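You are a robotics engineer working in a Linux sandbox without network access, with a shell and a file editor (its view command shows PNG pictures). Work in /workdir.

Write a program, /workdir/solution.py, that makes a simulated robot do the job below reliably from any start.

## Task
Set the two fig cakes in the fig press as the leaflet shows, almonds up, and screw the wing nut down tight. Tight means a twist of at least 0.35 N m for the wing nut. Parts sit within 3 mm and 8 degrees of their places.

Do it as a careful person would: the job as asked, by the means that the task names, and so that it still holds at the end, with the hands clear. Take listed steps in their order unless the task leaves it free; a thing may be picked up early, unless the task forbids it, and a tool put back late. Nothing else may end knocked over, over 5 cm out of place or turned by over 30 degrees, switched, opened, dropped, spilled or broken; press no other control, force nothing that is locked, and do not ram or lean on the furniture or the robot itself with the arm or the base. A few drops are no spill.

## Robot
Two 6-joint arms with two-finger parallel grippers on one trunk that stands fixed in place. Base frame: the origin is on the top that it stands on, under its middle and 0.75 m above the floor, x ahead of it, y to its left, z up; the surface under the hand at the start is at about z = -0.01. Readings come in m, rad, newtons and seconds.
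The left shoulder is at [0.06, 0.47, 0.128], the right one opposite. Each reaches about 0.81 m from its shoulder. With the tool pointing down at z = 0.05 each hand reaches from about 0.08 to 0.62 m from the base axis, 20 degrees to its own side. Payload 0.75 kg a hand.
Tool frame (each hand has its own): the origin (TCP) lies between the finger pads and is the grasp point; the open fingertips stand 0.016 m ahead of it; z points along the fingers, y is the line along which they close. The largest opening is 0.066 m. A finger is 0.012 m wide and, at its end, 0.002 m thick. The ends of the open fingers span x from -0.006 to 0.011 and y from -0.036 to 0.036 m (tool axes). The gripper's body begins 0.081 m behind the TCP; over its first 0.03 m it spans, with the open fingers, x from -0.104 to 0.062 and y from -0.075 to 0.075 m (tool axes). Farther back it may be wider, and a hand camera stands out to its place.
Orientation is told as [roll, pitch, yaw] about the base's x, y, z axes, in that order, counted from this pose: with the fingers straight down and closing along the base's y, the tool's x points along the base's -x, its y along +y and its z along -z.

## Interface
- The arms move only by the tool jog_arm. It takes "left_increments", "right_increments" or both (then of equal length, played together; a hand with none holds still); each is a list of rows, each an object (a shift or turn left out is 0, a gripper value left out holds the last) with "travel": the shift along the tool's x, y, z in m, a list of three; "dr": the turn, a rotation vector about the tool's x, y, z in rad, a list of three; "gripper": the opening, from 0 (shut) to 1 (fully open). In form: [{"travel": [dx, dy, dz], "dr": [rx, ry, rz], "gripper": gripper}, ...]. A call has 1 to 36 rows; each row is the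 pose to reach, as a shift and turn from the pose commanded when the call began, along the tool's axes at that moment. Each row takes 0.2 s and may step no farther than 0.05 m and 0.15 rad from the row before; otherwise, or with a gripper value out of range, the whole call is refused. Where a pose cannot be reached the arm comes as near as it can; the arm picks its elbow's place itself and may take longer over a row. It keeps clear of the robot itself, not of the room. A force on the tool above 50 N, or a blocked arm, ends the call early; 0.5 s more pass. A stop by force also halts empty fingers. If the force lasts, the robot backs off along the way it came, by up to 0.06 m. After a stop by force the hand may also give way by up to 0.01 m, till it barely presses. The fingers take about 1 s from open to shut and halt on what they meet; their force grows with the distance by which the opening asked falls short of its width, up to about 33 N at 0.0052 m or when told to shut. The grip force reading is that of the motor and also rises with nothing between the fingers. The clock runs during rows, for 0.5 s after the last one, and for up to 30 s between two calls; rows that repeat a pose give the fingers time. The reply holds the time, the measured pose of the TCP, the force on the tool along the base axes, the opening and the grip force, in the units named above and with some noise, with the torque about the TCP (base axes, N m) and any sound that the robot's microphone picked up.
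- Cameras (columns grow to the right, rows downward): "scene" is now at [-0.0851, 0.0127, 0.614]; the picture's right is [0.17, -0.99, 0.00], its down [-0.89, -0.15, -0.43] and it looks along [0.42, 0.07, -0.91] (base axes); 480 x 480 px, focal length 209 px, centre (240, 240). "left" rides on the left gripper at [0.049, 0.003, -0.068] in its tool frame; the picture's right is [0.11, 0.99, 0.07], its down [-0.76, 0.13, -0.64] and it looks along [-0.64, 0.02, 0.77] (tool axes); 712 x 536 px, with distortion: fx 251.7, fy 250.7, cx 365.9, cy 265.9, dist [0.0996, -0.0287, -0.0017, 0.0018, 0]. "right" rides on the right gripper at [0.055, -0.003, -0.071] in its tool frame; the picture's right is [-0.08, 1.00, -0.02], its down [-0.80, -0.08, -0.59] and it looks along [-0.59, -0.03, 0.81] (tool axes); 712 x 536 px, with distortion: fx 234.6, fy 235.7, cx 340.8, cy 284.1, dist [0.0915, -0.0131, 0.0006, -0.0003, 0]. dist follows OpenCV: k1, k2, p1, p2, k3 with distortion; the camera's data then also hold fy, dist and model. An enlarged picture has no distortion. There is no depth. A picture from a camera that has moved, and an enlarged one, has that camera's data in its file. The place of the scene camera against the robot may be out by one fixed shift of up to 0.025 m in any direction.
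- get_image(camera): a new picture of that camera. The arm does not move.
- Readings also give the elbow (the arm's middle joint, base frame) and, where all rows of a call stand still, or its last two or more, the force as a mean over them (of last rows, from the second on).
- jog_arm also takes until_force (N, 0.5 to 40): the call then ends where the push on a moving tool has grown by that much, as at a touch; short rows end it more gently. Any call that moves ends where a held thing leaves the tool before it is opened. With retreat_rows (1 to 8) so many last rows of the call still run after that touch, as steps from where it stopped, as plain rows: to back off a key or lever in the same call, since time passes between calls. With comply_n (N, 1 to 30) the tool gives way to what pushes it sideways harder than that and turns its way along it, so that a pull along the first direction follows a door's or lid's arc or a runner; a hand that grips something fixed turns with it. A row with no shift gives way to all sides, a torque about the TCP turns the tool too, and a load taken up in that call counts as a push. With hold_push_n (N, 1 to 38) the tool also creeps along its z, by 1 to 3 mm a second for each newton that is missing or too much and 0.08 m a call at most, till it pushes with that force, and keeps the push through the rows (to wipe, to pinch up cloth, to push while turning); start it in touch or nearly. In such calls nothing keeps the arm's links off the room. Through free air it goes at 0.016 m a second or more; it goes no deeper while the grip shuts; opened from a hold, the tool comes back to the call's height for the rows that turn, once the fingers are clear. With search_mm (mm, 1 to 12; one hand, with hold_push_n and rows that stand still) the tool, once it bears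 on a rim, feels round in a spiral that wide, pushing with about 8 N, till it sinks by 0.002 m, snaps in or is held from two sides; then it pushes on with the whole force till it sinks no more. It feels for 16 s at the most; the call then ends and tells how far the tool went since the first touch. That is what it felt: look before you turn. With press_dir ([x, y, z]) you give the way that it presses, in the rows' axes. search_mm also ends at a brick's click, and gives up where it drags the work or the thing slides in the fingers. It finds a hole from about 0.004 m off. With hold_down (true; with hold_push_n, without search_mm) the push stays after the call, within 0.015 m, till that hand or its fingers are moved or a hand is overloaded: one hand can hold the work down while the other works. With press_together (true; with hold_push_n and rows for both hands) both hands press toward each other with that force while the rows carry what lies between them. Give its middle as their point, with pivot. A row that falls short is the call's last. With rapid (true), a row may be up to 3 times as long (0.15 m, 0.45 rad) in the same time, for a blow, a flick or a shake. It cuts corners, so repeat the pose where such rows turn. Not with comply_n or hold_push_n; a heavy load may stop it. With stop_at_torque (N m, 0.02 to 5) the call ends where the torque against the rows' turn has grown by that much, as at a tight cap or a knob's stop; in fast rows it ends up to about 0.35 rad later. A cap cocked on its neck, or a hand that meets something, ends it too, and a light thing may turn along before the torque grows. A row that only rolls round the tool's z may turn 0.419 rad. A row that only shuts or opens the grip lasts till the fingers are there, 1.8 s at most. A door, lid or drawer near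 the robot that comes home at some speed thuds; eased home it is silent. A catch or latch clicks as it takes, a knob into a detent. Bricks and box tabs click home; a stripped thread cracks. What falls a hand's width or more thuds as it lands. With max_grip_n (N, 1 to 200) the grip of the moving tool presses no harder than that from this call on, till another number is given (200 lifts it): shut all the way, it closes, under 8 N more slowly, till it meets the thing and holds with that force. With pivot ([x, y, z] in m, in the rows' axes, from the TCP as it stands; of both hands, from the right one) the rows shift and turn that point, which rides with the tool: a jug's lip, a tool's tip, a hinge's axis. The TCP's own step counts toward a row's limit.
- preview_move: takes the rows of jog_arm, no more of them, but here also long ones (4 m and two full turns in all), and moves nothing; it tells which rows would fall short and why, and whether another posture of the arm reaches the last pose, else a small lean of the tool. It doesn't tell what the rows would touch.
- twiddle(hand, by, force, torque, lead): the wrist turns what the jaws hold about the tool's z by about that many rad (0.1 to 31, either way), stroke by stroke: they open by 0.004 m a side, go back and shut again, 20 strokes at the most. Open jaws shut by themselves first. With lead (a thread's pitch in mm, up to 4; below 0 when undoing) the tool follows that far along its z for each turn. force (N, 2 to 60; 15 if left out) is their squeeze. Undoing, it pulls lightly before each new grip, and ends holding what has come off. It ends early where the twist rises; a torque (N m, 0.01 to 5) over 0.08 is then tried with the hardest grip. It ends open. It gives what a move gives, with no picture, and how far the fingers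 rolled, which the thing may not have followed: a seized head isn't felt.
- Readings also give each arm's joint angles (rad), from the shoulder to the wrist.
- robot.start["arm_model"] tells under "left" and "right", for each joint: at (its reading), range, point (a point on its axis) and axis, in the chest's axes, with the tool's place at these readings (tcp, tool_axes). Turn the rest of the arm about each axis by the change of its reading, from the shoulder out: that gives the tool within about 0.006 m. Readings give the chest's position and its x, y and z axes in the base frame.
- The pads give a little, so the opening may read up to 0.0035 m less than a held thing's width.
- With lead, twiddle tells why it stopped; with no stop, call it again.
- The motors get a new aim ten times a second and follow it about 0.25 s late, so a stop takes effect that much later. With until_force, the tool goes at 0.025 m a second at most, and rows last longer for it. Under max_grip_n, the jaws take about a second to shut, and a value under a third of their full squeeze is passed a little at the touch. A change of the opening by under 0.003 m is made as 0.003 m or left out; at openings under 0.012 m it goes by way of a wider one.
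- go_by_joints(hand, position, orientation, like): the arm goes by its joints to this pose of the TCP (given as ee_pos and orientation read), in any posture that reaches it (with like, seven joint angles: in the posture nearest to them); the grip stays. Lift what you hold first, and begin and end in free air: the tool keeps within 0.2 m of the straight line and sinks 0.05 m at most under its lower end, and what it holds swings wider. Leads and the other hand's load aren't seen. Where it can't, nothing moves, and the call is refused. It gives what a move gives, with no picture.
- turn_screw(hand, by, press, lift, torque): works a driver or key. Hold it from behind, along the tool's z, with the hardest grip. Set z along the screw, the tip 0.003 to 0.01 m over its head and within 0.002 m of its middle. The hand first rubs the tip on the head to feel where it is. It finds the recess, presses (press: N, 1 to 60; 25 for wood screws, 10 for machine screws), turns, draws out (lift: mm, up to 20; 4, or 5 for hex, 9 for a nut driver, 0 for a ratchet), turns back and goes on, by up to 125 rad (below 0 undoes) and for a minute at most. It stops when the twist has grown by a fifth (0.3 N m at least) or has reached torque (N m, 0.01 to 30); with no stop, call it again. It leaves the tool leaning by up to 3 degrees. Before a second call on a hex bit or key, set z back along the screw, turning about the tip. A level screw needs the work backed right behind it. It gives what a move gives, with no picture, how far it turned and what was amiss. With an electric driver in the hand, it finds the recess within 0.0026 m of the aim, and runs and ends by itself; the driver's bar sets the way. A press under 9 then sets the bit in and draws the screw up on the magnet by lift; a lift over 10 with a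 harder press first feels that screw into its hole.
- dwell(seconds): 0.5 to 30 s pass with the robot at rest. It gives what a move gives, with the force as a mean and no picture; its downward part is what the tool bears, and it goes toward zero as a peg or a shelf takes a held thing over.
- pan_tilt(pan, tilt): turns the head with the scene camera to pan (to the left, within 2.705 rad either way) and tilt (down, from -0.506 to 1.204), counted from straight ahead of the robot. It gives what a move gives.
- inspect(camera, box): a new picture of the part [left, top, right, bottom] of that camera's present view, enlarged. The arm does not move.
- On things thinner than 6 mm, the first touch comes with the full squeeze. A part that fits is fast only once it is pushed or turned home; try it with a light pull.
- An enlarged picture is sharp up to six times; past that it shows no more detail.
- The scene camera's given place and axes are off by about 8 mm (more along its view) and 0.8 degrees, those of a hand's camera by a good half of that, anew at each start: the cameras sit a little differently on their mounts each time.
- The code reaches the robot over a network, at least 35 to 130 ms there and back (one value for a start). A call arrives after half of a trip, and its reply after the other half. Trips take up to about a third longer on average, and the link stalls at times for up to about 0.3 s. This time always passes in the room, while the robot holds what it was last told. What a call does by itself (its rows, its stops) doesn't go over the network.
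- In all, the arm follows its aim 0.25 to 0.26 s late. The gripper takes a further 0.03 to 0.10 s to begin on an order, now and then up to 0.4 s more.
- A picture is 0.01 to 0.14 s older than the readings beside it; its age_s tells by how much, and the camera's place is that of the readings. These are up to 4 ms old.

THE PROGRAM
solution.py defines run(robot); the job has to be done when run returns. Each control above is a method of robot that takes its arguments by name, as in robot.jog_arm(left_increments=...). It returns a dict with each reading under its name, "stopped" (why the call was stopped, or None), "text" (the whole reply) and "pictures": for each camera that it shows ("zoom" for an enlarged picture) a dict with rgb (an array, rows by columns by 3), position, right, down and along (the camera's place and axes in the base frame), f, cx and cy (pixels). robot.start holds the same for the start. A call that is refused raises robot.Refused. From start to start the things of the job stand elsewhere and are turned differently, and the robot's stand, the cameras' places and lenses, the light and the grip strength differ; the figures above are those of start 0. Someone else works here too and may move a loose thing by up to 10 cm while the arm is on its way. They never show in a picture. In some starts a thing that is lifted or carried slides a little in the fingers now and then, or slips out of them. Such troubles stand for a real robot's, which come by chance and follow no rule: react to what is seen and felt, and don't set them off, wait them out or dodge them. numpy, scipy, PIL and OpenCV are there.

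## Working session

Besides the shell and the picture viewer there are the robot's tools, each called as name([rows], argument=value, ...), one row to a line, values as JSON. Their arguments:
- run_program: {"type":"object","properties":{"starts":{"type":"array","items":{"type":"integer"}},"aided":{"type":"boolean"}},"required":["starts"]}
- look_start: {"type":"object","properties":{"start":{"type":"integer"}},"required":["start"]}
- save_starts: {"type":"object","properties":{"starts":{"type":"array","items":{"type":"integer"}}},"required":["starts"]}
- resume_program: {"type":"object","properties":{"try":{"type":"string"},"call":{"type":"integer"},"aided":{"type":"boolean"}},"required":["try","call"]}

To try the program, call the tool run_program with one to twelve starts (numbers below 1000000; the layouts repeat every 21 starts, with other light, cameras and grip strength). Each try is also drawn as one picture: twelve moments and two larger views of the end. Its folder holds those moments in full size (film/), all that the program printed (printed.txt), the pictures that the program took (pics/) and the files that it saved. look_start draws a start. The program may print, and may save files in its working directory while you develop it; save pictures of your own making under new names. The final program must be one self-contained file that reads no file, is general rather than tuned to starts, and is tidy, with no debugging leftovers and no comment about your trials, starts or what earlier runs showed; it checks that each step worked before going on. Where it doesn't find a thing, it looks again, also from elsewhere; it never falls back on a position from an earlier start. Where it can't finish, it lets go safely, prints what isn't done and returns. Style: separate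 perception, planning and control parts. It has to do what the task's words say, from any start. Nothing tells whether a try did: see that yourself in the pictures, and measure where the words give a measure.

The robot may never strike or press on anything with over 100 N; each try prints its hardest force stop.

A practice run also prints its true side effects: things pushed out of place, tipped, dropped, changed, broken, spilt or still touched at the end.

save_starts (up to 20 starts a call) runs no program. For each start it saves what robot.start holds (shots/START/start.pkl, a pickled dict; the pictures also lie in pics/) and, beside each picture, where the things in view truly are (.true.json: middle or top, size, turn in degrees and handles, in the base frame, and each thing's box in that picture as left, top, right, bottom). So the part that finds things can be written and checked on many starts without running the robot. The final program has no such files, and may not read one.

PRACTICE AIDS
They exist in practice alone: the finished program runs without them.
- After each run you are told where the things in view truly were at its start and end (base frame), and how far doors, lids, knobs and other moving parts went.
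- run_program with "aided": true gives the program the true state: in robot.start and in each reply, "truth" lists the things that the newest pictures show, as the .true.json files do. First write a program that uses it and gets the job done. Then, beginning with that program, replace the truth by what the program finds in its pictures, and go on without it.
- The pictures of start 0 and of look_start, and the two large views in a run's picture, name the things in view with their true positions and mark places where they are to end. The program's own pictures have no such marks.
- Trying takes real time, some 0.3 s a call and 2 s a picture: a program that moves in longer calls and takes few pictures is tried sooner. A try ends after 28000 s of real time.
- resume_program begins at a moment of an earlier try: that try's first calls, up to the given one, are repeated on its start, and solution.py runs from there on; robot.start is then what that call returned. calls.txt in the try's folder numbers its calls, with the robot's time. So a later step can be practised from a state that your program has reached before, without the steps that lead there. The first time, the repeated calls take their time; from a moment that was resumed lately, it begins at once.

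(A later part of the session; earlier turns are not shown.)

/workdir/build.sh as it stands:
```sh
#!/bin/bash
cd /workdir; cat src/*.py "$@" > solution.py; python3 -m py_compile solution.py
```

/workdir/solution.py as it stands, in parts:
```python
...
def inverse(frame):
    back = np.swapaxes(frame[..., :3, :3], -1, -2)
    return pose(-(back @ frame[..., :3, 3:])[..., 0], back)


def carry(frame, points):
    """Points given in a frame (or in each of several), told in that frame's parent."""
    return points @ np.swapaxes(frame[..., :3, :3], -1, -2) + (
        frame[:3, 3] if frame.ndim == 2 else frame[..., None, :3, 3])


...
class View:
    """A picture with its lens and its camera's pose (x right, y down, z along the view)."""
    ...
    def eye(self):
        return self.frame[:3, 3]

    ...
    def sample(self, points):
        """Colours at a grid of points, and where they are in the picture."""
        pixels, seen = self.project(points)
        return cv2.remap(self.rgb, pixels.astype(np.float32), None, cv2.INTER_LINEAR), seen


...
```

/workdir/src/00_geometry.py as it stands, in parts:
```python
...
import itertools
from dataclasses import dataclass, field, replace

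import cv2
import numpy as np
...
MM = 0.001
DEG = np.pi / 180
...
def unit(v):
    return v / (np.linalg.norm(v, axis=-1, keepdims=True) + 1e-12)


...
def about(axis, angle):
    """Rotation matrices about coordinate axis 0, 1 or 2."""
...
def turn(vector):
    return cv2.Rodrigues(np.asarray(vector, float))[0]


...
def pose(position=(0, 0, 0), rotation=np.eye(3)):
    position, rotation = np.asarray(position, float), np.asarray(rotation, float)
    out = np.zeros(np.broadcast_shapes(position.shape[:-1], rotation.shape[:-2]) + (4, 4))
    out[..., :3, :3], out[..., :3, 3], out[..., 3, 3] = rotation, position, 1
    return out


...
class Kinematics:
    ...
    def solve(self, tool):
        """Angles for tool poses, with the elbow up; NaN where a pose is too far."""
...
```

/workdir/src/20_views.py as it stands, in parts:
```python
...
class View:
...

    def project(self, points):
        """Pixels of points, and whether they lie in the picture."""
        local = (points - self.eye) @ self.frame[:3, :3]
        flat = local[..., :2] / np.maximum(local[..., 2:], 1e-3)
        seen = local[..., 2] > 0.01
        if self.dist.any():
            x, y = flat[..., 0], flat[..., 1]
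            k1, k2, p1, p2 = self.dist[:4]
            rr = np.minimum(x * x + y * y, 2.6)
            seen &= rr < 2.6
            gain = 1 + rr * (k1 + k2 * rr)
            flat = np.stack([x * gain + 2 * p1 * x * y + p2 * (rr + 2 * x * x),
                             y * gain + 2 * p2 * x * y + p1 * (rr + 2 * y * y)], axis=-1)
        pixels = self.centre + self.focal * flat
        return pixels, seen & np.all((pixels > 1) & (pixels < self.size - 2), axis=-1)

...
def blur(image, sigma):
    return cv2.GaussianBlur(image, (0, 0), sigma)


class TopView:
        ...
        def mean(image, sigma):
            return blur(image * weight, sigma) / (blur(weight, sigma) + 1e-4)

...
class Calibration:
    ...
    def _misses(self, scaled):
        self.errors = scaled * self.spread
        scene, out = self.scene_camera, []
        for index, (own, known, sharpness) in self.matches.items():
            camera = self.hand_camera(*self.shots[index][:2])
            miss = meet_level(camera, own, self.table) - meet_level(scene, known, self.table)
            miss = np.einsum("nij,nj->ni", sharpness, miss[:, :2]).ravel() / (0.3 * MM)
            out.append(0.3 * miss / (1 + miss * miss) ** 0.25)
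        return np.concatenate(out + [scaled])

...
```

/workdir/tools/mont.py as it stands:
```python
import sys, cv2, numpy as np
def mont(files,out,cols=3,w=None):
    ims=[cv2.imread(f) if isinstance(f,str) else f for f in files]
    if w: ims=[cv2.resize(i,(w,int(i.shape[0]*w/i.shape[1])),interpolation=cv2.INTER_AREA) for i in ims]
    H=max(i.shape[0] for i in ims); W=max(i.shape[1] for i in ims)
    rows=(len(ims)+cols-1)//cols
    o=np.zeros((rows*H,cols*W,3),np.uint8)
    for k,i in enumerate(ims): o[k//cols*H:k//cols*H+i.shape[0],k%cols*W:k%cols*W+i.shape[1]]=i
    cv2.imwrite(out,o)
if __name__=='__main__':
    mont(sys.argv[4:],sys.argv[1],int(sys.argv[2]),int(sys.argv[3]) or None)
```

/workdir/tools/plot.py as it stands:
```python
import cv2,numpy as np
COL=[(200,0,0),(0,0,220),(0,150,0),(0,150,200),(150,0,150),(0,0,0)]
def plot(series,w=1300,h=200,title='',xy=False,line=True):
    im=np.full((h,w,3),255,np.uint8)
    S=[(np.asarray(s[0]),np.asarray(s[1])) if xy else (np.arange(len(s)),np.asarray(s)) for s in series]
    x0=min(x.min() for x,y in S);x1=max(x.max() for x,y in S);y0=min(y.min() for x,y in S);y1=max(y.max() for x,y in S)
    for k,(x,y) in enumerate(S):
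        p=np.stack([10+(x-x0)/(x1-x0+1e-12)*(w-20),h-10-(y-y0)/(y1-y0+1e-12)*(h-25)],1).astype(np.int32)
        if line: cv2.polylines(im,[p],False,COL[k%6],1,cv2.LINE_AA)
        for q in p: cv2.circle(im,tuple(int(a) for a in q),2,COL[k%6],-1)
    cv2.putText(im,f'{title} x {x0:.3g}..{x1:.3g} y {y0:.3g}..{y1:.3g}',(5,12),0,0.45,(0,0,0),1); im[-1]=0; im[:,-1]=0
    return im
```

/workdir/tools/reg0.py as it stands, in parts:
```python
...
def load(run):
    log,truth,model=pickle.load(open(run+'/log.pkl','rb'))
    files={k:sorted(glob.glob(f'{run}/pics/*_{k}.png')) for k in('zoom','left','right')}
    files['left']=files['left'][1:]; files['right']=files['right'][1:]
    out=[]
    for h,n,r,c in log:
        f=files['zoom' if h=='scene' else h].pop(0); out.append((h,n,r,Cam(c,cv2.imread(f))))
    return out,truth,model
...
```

run_program(starts=[19], aided=true)

```text
start 19: the program ran to its end; ended at 548 s after 321 calls; force stops 0; side effects: none; picture: runs/010_start19/film.png
truly, at the start (base frame, m): press base middle [0.26, 0.058, 0.074], turned -66.0 degrees; steel mould middle [0.425, -0.262, 0.014], turned -68.0 degrees; fig cake middle [0.371, 0.358, 0.015], turned -44.0 degrees; wooden follower middle [0.273, 0.315, 0.013], turned -65.0 degrees; steel mould middle [0.321, -0.103, 0.014], turned -114.0 degrees; fig cake middle [0.417, 0.272, 0.015], turned 133.0 degrees; wooden follower middle [0.095, 0.301, 0.013], turned -49.0 degrees; press bar middle [0.449, -0.061, -0.001], turned -120.0 degrees; press spring middle [0.235, -0.118, 0.013], turned -35.0 degrees; brass washer middle [0.222, -0.203, 0.013], turned -82.0 degrees; wing nut middle [0.209, -0.272, 0.011], turned -132.0 degrees; peg board middle [0.222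, -0.203, 0.002], turned -88.0 degrees; fig board middle [0.391, 0.307, -0.005], turned -71.0 degrees; stoneware crock middle [0.627, -0.278, 0.061], turned -81.0 degrees; leaflet middle [0.595, 0.411, 0.116], turned -84.0 degrees
truly, at the end (base frame, m): press base middle [0.26, 0.058, 0.074], turned -66.0 degrees; steel mould middle [0.425, -0.262, 0.014], turned -68.0 degrees; fig cake middle [0.371, 0.358, 0.015], turned -44.0 degrees; wooden follower middle [0.273, 0.315, 0.013], turned -65.0 degrees; steel mould middle [0.321, -0.103, 0.014], turned -114.0 degrees; fig cake middle [0.417, 0.272, 0.015], turned 133.0 degrees; wooden follower middle [0.095, 0.301, 0.013], turned -49.0 degrees; press bar middle [0.449, -0.061, -0.001], turned -120.0 degrees; press spring middle [0.235, -0.118, 0.013], turned -35.0 degrees; brass washer middle [0.222, -0.203, 0.013], turned -82.0 degrees; wing nut middle [0.209, -0.272, 0.011], turned -132.0 degrees; peg board middle [0.222, -0.203, 0.002], turned -88.0 degrees; fig board middle [0.391, 0.307, -0.005], turned -71.0 degrees
```

```bash
cd /workdir && r=$(ls -d runs/*_start19 | tail -1); echo $r; cat $r/out.txt; python3 - <<E
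import pickle,numpy as np,cv2
from tools.mont import mont
S=pickle.load(open('$r/save.pkl','rb'))
print([v[0] for v in S['views']])
mont([v[2]['rgb'][...,::-1] for v in S['views'] if v[0] in('grip',)][:6],'pics/a.png',3,520)
E
```

```text
runs/010_start19
cpu 20.217716498999998 matches [220, 149, 185, 200, 144, 115, 296, 336, 158, 310, 145, 236, 198, 160, 113, 234, 297, 230] rms 0.6895089441989749
table -9.599522439358445 scene [-19.66   9.26 -15.92] [-0.09 -0.38  1.19]
left [-0.65  0.06  0.42  0.12 -2.    0.38] [ 2.13  5.94 -8.48] [-0.49  0.3   0.23]
right [-1.57  0.1   0.06  2.75  1.95  1.87] [-0.74 -3.18 -8.36] [0.14 0.4  0.34]
skip press bar
[0, 0, 0, 0, 0, 1, 1, 1, 1, 1, 2, 2, 2, 2, 2, 6, 6, 6, 6, 6, 7, 7, 7, 7, 8, 8, 8, 8, 8, 9, 9, 9, 9, 9, 10, 10, 10, 10, 10, 11, 11, 11, 11, 11, 12, 12, 12, 12, 12, 'grip', 'tip', 'grip', 'tip', 'grip', 'tip', 'grip', 'tip', 'own', 'grip', 'tip', 'grip', 'tip', 'grip', 'tip', 'grip', 'tip', 'own']
```

View /workdir/pics/a.png

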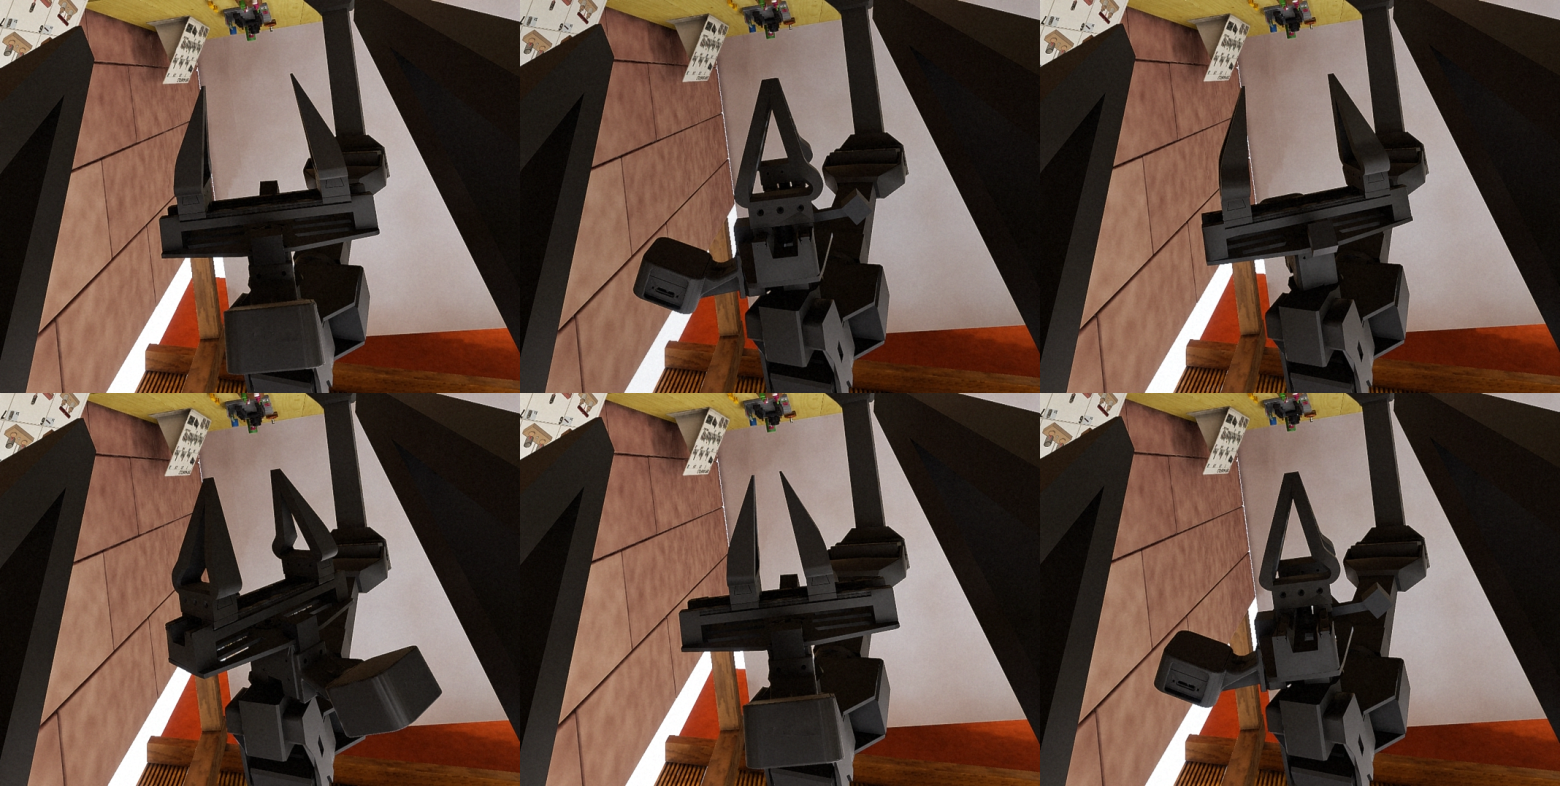

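```bash
cd /workdir && cat > tools/grid.py <<'E'
import cv2,numpy as np
def plane(v,T,o,a,b,ra,rb,px=4,step=10,gam=1.0):
    """picture on the plane o + s a + t b (mm, in frame T); s to the right, t downward"""
    s,t=np.meshgrid(np.arange(ra[0],ra[1],1/px),np.arange(rb[0],rb[1],1/px))
    P=(np.array(o)+s[...,None]*np.array(a)+t[...,None]*np.array(b))*1e-3
    im,_=v.sample(P@T[:3,:3].T+T[:3,3]); im=(255*(im[...,::-1]/255.)**gam).astype(np.uint8).copy(); g=im.copy()
    for x in range(int(np.ceil(ra[0]/step))*step,ra[1],step):
        cv2.line(g,(int((x-ra[0])*px),0),(int((x-ra[0])*px),9999),(255,255,0) if x else (0,0,255),1)
    for y in range(int(np.ceil(rb[0]/step))*step,rb[1],step):
        cv2.line(g,(0,int((y-rb[0])*px)),(9999,int((y-rb[0])*px)),(255,255,0) if y else (0,0,255),1)
    im=cv2.addWeighted(im,.72,g,.28,0)
    for x in range(int(np.ceil(ra[0]/step))*step,ra[1],step): cv2.putText(im,str(x),(int((x-ra[0])*px)+1,10),0,.33,(255,0,0),1)
    for y in range(int(np.ceil(rb[0]/step))*step,rb[1],step): cv2.putText(im,str(y),(0,int((y-rb[0])*px)-1),0,.33,(255,0,0),1)
    return im
E
python3 - <<'E'
import pickle,numpy as np,cv2
from solution import *
from tools.mont import mont
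from tools.grid import plane
S=pickle.load(open('runs/010_start19/save.pkl','rb'))
G=[v for v in S['views'] if v[0]=='grip']; P=[v for v in S['views'] if v[0]=='tip']
def pl(v,*a,**k): 
    T=v[4]['left'][0]; print(carry(inverse(T),v[3][:3,3])*1000,v[4]['left'][1]); return plane(View(v[2],v[3]),T,*a,gam=0.5,**k)
X,Y,Z=np.eye(3)
a=[pl(G[1],[0,0,0],X,Z,(-125,75),(-175,25),px=3.8),pl(G[0],[0,0,0],Y,Z,(-100,100),(-175,25),px=3.8),
pl(P[5],[0,10,0],X,Z,(-45,50),(-75,20),px=8,step=5),pl(P[4],[0,0,0],Y,Z,(-47,48),(-75,20),px=8,step=5)]
mont(a,'pics/a.png',2)
E
```

```text
[  15.14 -310.04   15.42] 0.066
[-310.77  -16.69   14.56] 0.066
[  17.42 -310.61   16.48] 0.0196
[-310.87  -17.94   14.29] 0.0196
```

View /workdir/pics/a.png

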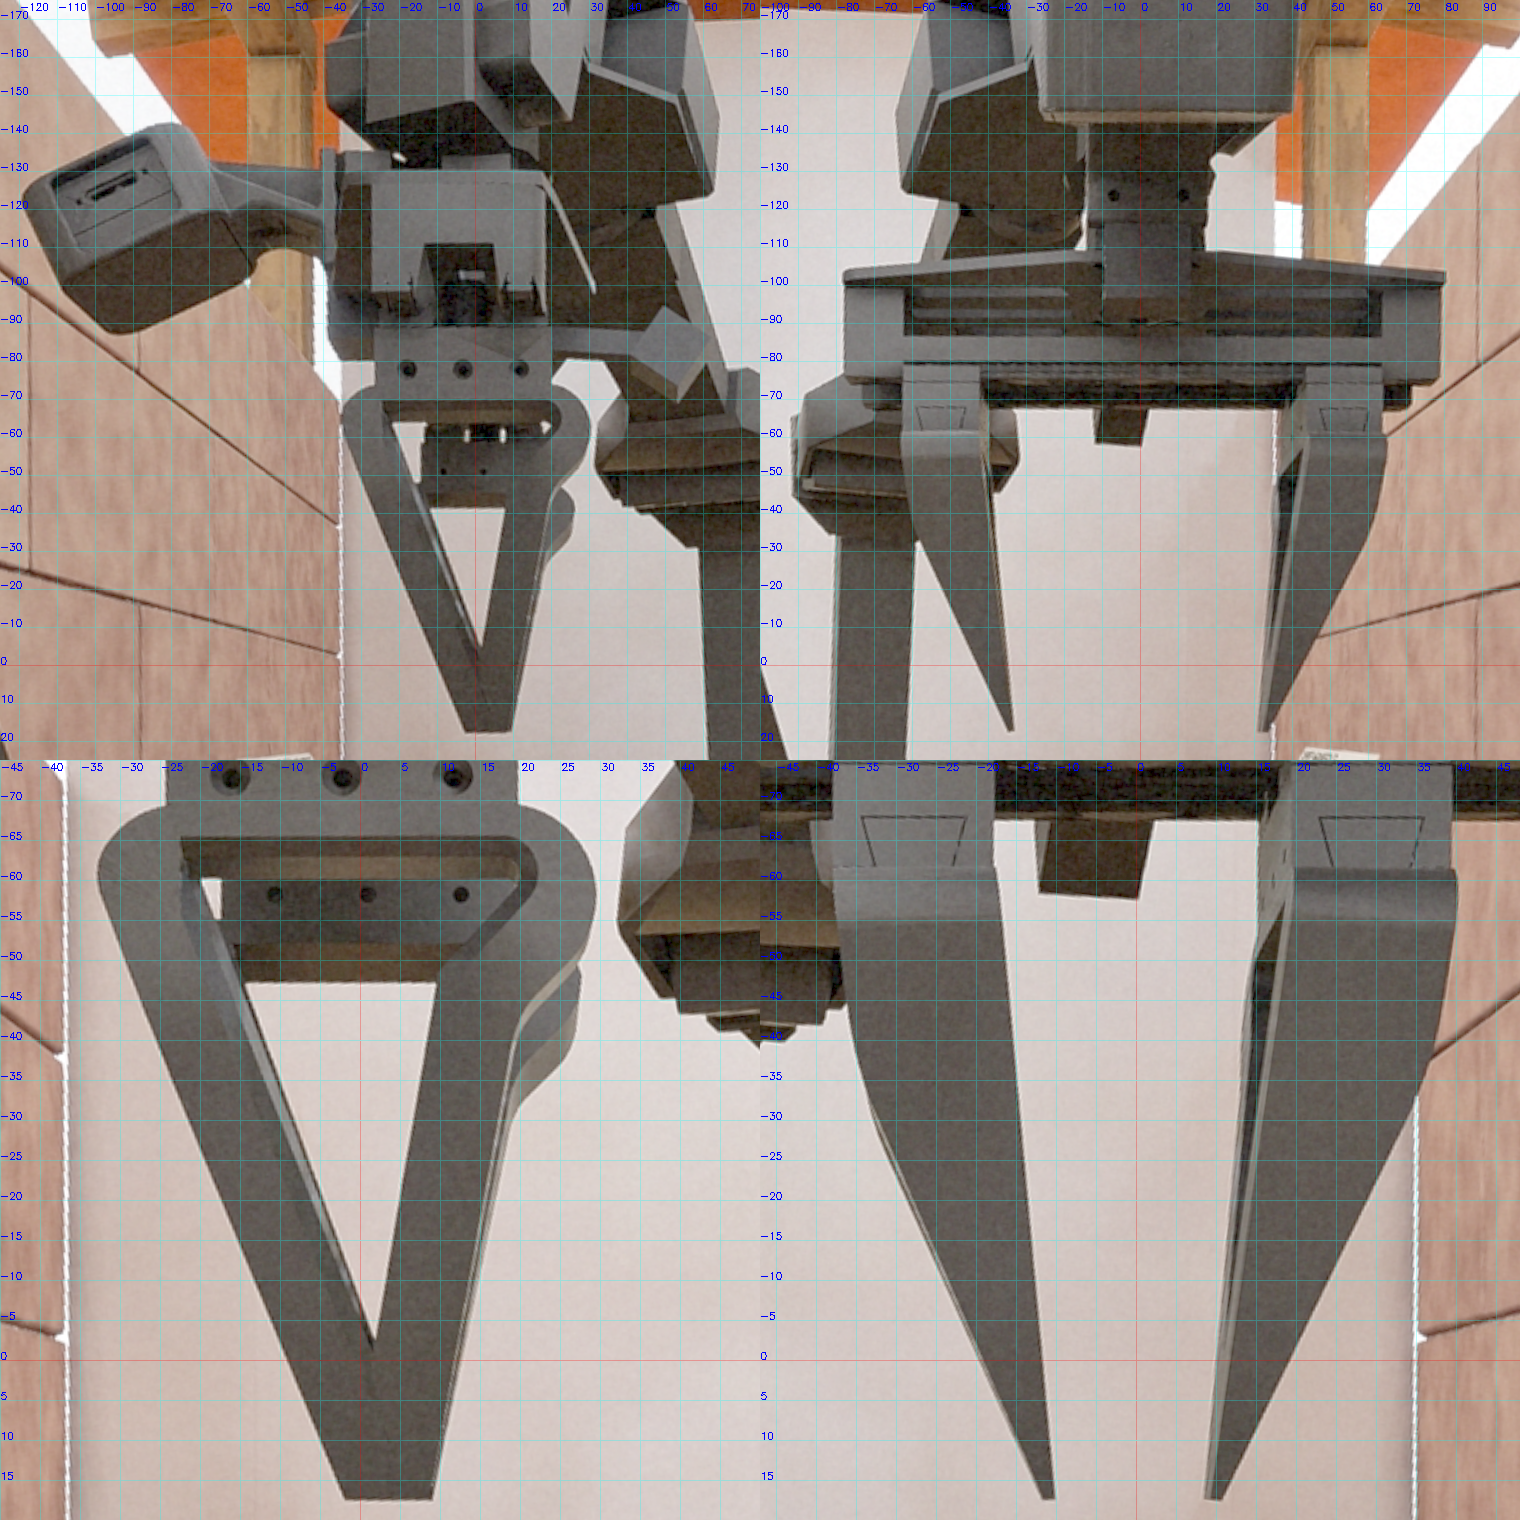

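```bash
cd /workdir
python3 - <<'E'
import pickle,numpy as np,cv2
from tools.mont import mont
S=pickle.load(open('runs/010_start19/save.pkl','rb'))
ims=[]
for t in (6,8,9,10):
    V=[v for v in S['views'] if v[0]==t]
    for v in (V[0],V[1],V[2],V[3]):
        im=v[2]['rgb'][::-1,::-1,::-1]; ims.append(cv2.resize(im[:,86:626],(390,390),interpolation=cv2.INTER_AREA))
mont(ims,'pics/a.png',4)
E
```

```text
(no output)
```

View /workdir/pics/a.png

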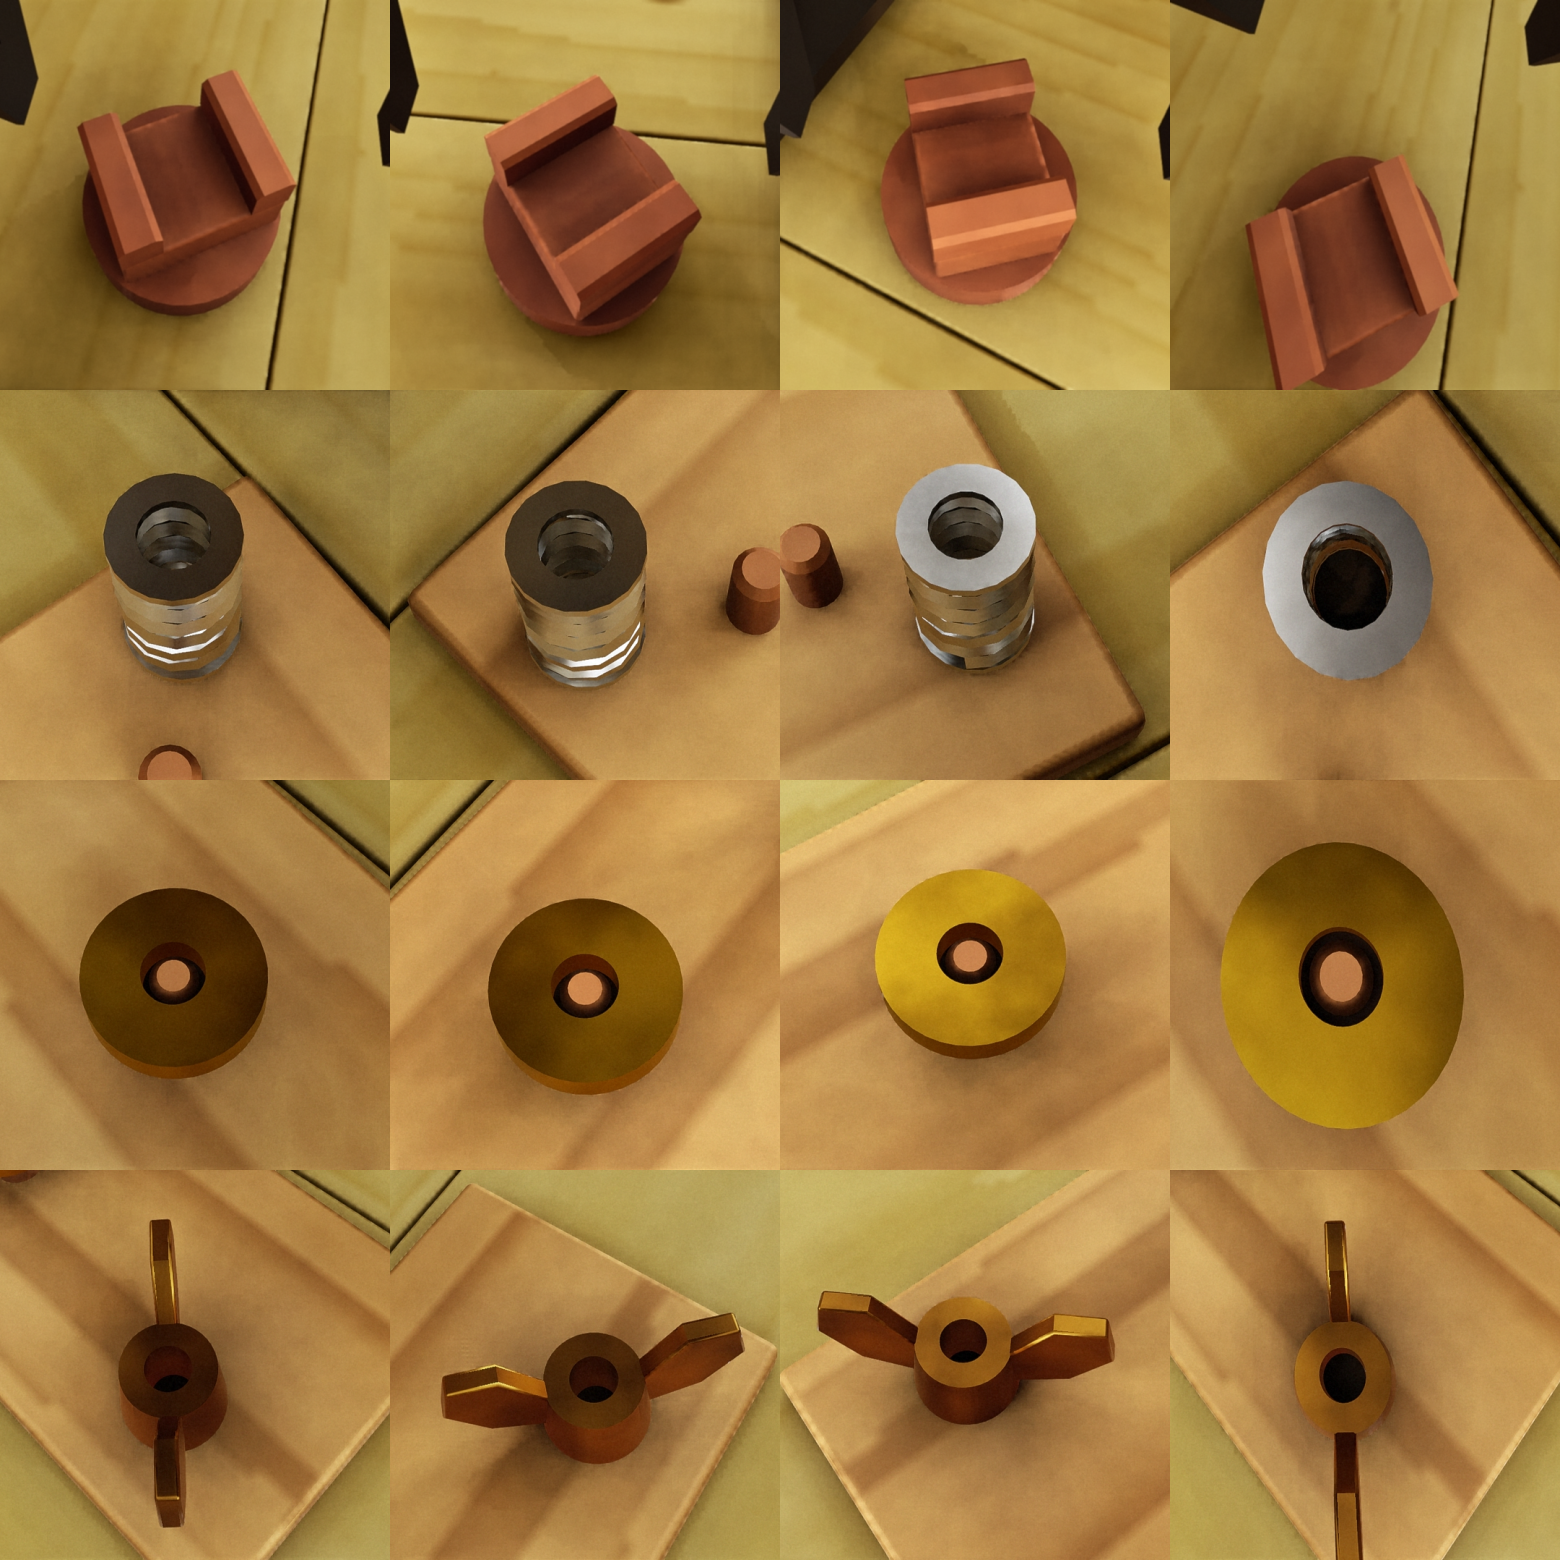

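```bash
cd /workdir && sed -i '/^from scipy.spatial import ConvexHull/d' src/00_geometry.py && cat > src/05_solids.py <<'E'
class Prism:
    """A convex solid between two polygons with matching corners."""

    bore = None

    def __init__(self, first, second):
        first, second = np.asarray(first, float), np.asarray(second, float)
        self.corners = np.vstack([first, second])
        self.middle = self.corners.mean(axis=0)
        ahead = np.roll(np.arange(len(first)), -1)
        caps = [np.cross(cap, cap[ahead]).sum(axis=0) for cap in (first, second)]
        normals = unit(1e6 * np.vstack([np.cross(first[ahead] - first, second - first)] + caps))
        anchors = np.vstack([first, first[0], second[0]])
        normals *= np.sign(np.sum(normals * (anchors - self.middle), axis=1, keepdims=True))
        self.planes = normals, np.sum(normals * anchors, axis=1)
        self.lines = [*zip(first, first[ahead]), *zip(second, second[ahead]), *zip(first, second)]

    def edges(self, eye, spacing):
        """Points along the solid's edges, hidden ones too, and the edges' directions there."""
        return dotted(self.lines, spacing)

    def distance(self, points):
        """About how far points are outside; below 0 inside."""
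        outside = (points @ self.planes[0].T - self.planes[1]).max(axis=-1)
        return outside if self.bore is None else np.maximum(outside, -self.bore.distance(points))

    def _span(self, points, eye, swell):
        gap = self.planes[1] + swell - points @ self.planes[0].T
        rate = (eye - points) @ self.planes[0].T + 1e-12
        share = gap / rate
        return np.where(rate < 0, share, 0).max(axis=1), np.where(rate > 0, share, 1).min(axis=1)

    def hides(self, points, eye, swell=-0.15 * MM):
        """Whether the solid, swollen a little, stands between each point and the eye."""
        enter, leave = self._span(points, eye, swell)
        inside = leave - enter
        if self.bore is not None:
            first, last = self.bore._span(points, eye, -swell)
            inside -= np.maximum(np.minimum(leave, last) - np.maximum(enter, first), 0)
        return inside > 1e-5


class Drum(Prism):
    """An upright cylinder or cone, with or without a bore; low and high are (radius, height)."""

    def __init__(self, low, high, bore=0.0, x=0.0, foot_shows=True):
        self.low, self.high, self.x = low, high, x
        super().__init__(self._ring(*low, 24)[0], self._ring(*high, 24)[0])
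        self.rings = [high] + [low] * foot_shows
        if bore:
            self.bore = Drum((1.01 * bore, -1), (1.01 * bore, 1), x=x)
            self.rings.append((bore, high[1]))

    def _ring(self, radius, height, count):
        axes = about(2, np.arange(count) * 2 * np.pi / count)
        return radius * axes[..., 0] + (self.x, 0, height), axes[..., 1]

    def edges(self, eye, spacing):
        parts = [self._ring(r, z, max(int(2 * np.pi * r / spacing), 8)) for r, z in self.rings]
        (r0, z0), (r1, z1) = self.low, self.high
        ratio = (r0 + (r1 - r0) * (eye[2] - z0) / (z1 - z0)) / np.hypot(eye[0] - self.x, eye[1])
        if abs(ratio) < 1:
            sides = about(2, np.arctan2(eye[1], eye[0] - self.x) + np.arccos(ratio) * np.array([1, -1]))
            parts.append(dotted([(r0 * side + (self.x, 0, z0), r1 * side + (self.x, 0, z1))
                                 for side in sides[..., 0]], spacing))
        return joined(parts)


def joined(parts):
    return tuple(np.concatenate(column) for column in zip(*parts))


def dotted(lines, spacing):
    parts = []
    for a, b in lines:
        count = int(np.linalg.norm(b - a) / spacing + 0.37)
        shares = (np.arange(count)[:, None] + 0.5) / max(count, 1)
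        parts.append((a + shares * (b - a), np.tile(unit(b - a), (count, 1))))
    return joined(parts)


def extruded(outline, axis, low, high):
    """A polygon drawn out along a coordinate axis."""
    return Prism(*[np.insert(np.asarray(outline, float), axis, at, axis=1) for at in (low, high)])


def box(x, y, z):
    return extruded([(x[0], y[0]), (x[1], y[0]), (x[1], y[1]), (x[0], y[1])], 2, *z)


@dataclass(eq=False)
class Thing:
    """A shape, which is a list of solids drawn in mm, at a pose and a scale."""

    kind: str
    solids: list
    frame: np.ndarray
    scale: float = 1.0
    quality: float = 0.0

    @property
    def position(self):
        return self.frame[:3, 3]

    def at(self, frame):
        return replace(self, frame=frame)

    def outward(self, points):
        return carry(self.frame, np.asarray(points, float) * (self.scale * MM))

    def inward(self, points):
        return carry(inverse(self.frame), points) / (self.scale * MM)

    def corners(self):
        return self.outward(np.vstack([solid.corners for solid in self.solids]))

    def distance(self, points):
        local = self.inward(points)
        return np.min([solid.distance(local) for solid in self.solids], axis=0) * self.scale * MM

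    def hides(self, points, eye, swell=-0.15):
        points, eye = self.inward(points), self.inward(eye)
        return np.any([solid.hides(points, eye, swell) for solid in self.solids], axis=0)

    def outline(self, eye, spacing):
        """The points of its edges that an eye sees, spacing mm apart, and their directions."""
        points, tangents = joined([solid.edges(self.inward(eye), spacing) for solid in self.solids])
        points = self.outward(points)
        seen = ~self.hides(points, eye)
        return points[seen], tangents[seen] @ self.frame[:3, :3].T


E
sed -i 's/def hides(self, points, eye, swell=-0.15 \* MM):/def hides(self, points, eye, swell):/; s/Drum((1.01 \* bore, -1), (1.01 \* bore, 1), x=x)/Drum((1.01 * bore, -999), (1.01 * bore, 999), x=x)/; s/unit(1e6 \* np.vstack/unit(np.vstack/' src/05_solids.py
cat > src/25_fit.py <<'E'
# ======================================================================================
# Perception: fitting a shape to the edges in pictures
# ======================================================================================

def find_edges(view, pixels, normals, reach, most=6):
    """Colour steps across each outline point: their offsets in pixels and strengths, 0 to 1."""
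    offsets = np.arange(-int(reach) - 2, int(reach) + 3)
    spots = (pixels[:, None] + offsets[:, None] * normals[:, None]).astype(np.float32)
    dx, dy = [cv2.remap(slope, spots, None, cv2.INTER_LINEAR) for slope in view.slopes]
    nx, ny = normals[:, 0, None, None], normals[:, 1, None, None]
    across = np.linalg.norm(dx * nx + dy * ny, axis=-1)
    along = np.linalg.norm(dy * nx - dx * ny, axis=-1)[:, 1:-1]
    before, here, after = across[:, :-2], across[:, 1:-1], across[:, 2:]
    step = np.maximum(here - 1.5 * along, 0) * (here > before) * (here >= after)
    places = offsets[1:-1] + np.clip(0.5 * (before - after) / (before - 2 * here + after - 1e-9), -1, 1)
    best = np.argsort(-step, axis=1)[:, :most]
    step = np.take_along_axis(step, best, axis=1)
    return np.take_along_axis(places, best, axis=1), step / (step + 0.015)


def outline_evidence(thing, view, others, reach, spacing):
    """For each outline point in sight: how it moves with the thing, and the edges found near it.

    Moves are a shift, a turn and a growth about the thing's middle. Offsets are in m.
    """
    points, tangents = thing.outline(view.eye, spacing)
    seen = view.project(points)[1]
    for other in others:
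        seen &= ~other.hides(points, view.eye, 0.8 if other.kind == "hand" else -0.15)
    points, tangents = points[seen], tangents[seen]
    if len(points) < 4:
        return None
    pixels = view.project(points)[0]
    flow = (view.project(points[:, None] + 1e-5 * np.eye(3))[0] - pixels[:, None]) / 1e-5
    normals = unit(np.einsum("ni,nij->nj", tangents, flow))[:, ::-1] * (1, -1)
    push = np.einsum("nij,nj->ni", flow, normals)
    pixel = 1 / np.linalg.norm(push, axis=1)
    push, arms = unit(push), points - thing.corners().mean(axis=0)
    moves = np.column_stack([push, np.cross(arms, push), np.sum(arms * push, axis=1)])
    places, strengths = find_edges(view, pixels, normals, max(reach / np.median(pixel), 3))
    return moves, places * pixel[:, None], strengths, pixel


def moved(thing, step):
    middle = thing.corners().mean(axis=0)
    rotation, growth = turn(step[3:6]), 1 + step[6]
    position = middle + step[:3] + growth * rotation @ (thing.position - middle)
    return replace(thing, frame=pose(position, rotation @ thing.frame[:3, :3]),
                   scale=thing.scale * growth)


def best_random_step(moves, places, strengths, home, width, tolerance, rng):
    """Searches, with shrinking random steps, for the step that lays most points on edges."""
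    best = np.zeros(moves.shape[1])
    span = np.abs(places).max() + 3 * tolerance
    marks = np.linspace(-span, span, 161)
    for shrink, count in ((1.0, 3000), (0.45, 800), (0.2, 800), (0.1, 400)):
        blurred = tolerance * (0.4 + 1.2 * shrink)
        table = np.max(strengths[..., None] * np.exp(
            -0.5 * ((places[..., None] - marks) / blurred) ** 2), axis=1)
        steps = np.vstack([best, best + width * shrink * rng.normal(size=(count, len(best)))])
        slots = np.clip((steps @ moves.T + span) * (80 / span) + 0.5, 0, 160).astype(int)
        scores = table[np.arange(len(table)), slots].mean(axis=1)
        best = steps[np.argmax(scores - 0.002 * np.sum((steps - home) ** 2, axis=1))]
    return best


def fit(thing, views, freedom, others=(), points=350):
    """Moves a thing until its outline lies on the pictures' edges.

    Each row of freedom is a likely error of the first guess: a shift, a turn and a growth.
    The quality of the result is the share of its outline that edges bear out.
    """
    rng = np.random.default_rng(0)
    others = [other for other in others if other is not thing]
    spacing = max(len(thing.outline(views[0].eye, 2.0)[0]) * 2.0 / points, 0.5)
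    size = np.linalg.norm(np.ptp(thing.corners(), axis=0)) / 2
    doubt = np.linalg.norm(freedom * ([1] * 3 + [0.7 * size] * 4), axis=1).max()
    gone, quality = np.zeros(len(freedom)), 0.0
    for width in (1.0, 0.35, 0.12, 0.0, 0.0):
        found = [outline_evidence(thing, view, others, 3 * width * doubt + 1.2 * MM, spacing)
                 for view in views]
        if not any(found):
            return replace(thing, quality=0.0)
        moves, places, strengths, pixel = joined([part for part in found if part])
        moves, step = moves @ freedom.T, np.zeros(len(freedom))
        fine = np.hypot(0.6 * pixel, 0.15 * MM)
        if width:
            tolerance = max(0.3 * width * doubt, np.median(fine))
            step = best_random_step(moves, places, strengths, -gone, width, tolerance, rng)
        for loose in (2.0, 1.5, 1.0, 1.0) if width < 0.2 else ():
            misses = places - (moves @ step)[:, None]
            support = strengths * np.exp(-0.5 * (misses / (loose * fine[:, None])) ** 2)
            miss = np.take_along_axis(misses, support.argmax(axis=1)[:, None], axis=1)[:, 0]
            weighted = moves.T * support.max(axis=1) / fine ** 2 * 0.3
            step = step + np.linalg.solve(weighted @ moves + np.eye(len(step)),
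                                          weighted @ miss - gone - step)
            quality = support.max(axis=1).sum() / max(len(miss), 0.15 * points)
        thing, gone = moved(thing, step @ freedom), gone + step
    return replace(thing, quality=quality)


def freedom(level=0.0, height=0.0, tilt=0.0, yaw=0.0, growth=0.0):
    rows = np.diag([level, level, height, tilt, tilt, yaw, growth])
    return rows[rows.any(axis=1)]


E
python3 - <<'E'
s=open('/workdir/src/20_views.py').read()
s=s.replace('''    def project(self, points):''','''    @cached_property
    def slopes(self):
        """How the colours change from pixel to pixel, to the right and downward."""
        light = blur(np.log(self.rgb.astype(np.float32) + 20), 1.0)
        return [cv2.Sobel(light, -1, dx, 1 - dx, scale=1 / 8) for dx in (1, 0)]

    def project(self, points):''',1)
open('/workdir/src/20_views.py','w').write(s)
s=open('/workdir/src/00_geometry.py').read()
s=s.replace("field, replace\n","field, replace\nfrom functools import cached_property\n")
open('/workdir/src/00_geometry.py','w').write(s)
E
./build.sh exp/common.py exp/e3.py; python3 - <<'E'
import pickle,numpy as np,cv2
from solution import *
from tools.mont import mont
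from tools.grid import plane
S=pickle.load(open('runs/010_start19/save.pkl','rb')); X,Y,Z=np.eye(3)
def pl(i,k,*a,**kw):
    t=S['truth'][i]; T=pose([*t['centre'][:2],t['foot_top_z'][0]+0.0004],about(2,t['yaw']*DEG)); v=[v for v in S['views'] if v[0]==i][k]
    print(t['name'],carry(inverse(T),v[3][:3,3])*1000); return plane(View(v[2],v[3]),T,*a,**kw)
a=[pl(0,0,[0,0,30],X,Y,(-135,125),(-130,130),px=2,step=20),pl(0,1,[0,0,30],X,Y,(-135,125),(-130,130),px=2,step=20),pl(0,2,[0,0,0],X,-Z,(-26,26),(-177,-125),px=10,step=5),
pl(1,0,[0,0,48],X,Y,(-37,37),(-37,37),px=7),pl(2,0,[0,0,28],X,Y,(-37,37),(-37,37),px=7),pl(6,0,[0,0,46],X,Y,(-32,33),(-32,33),px=8,step=5),
pl(6,2,[0,0,46],X,Y,(-32,33),(-32,33),px=8,step=5),pl(10,2,[0,0,0],X,-Z,(-32,33),(-45,20),px=8,step=5),pl(7,0,[0,0,18],X,Y,(-20,110),(-65,65),px=4)]
mont(a,'pics/a.png',3)
E
```

```text
press base [-50.41  -3.33 301.13]
press base [  7.    48.88 300.42]
press base [ 11.39 -47.01 297.68]
steel mould [  4.22 -55.99 150.81]
fig cake [-43.88 -20.73 151.45]
wooden follower [-40.67  22.32 160.21]
wooden follower [-14.93 -46.46 160.59]
wing nut [-12.46  54.95 142.44]
press bar [ 53.15 -13.3  189.11]
```

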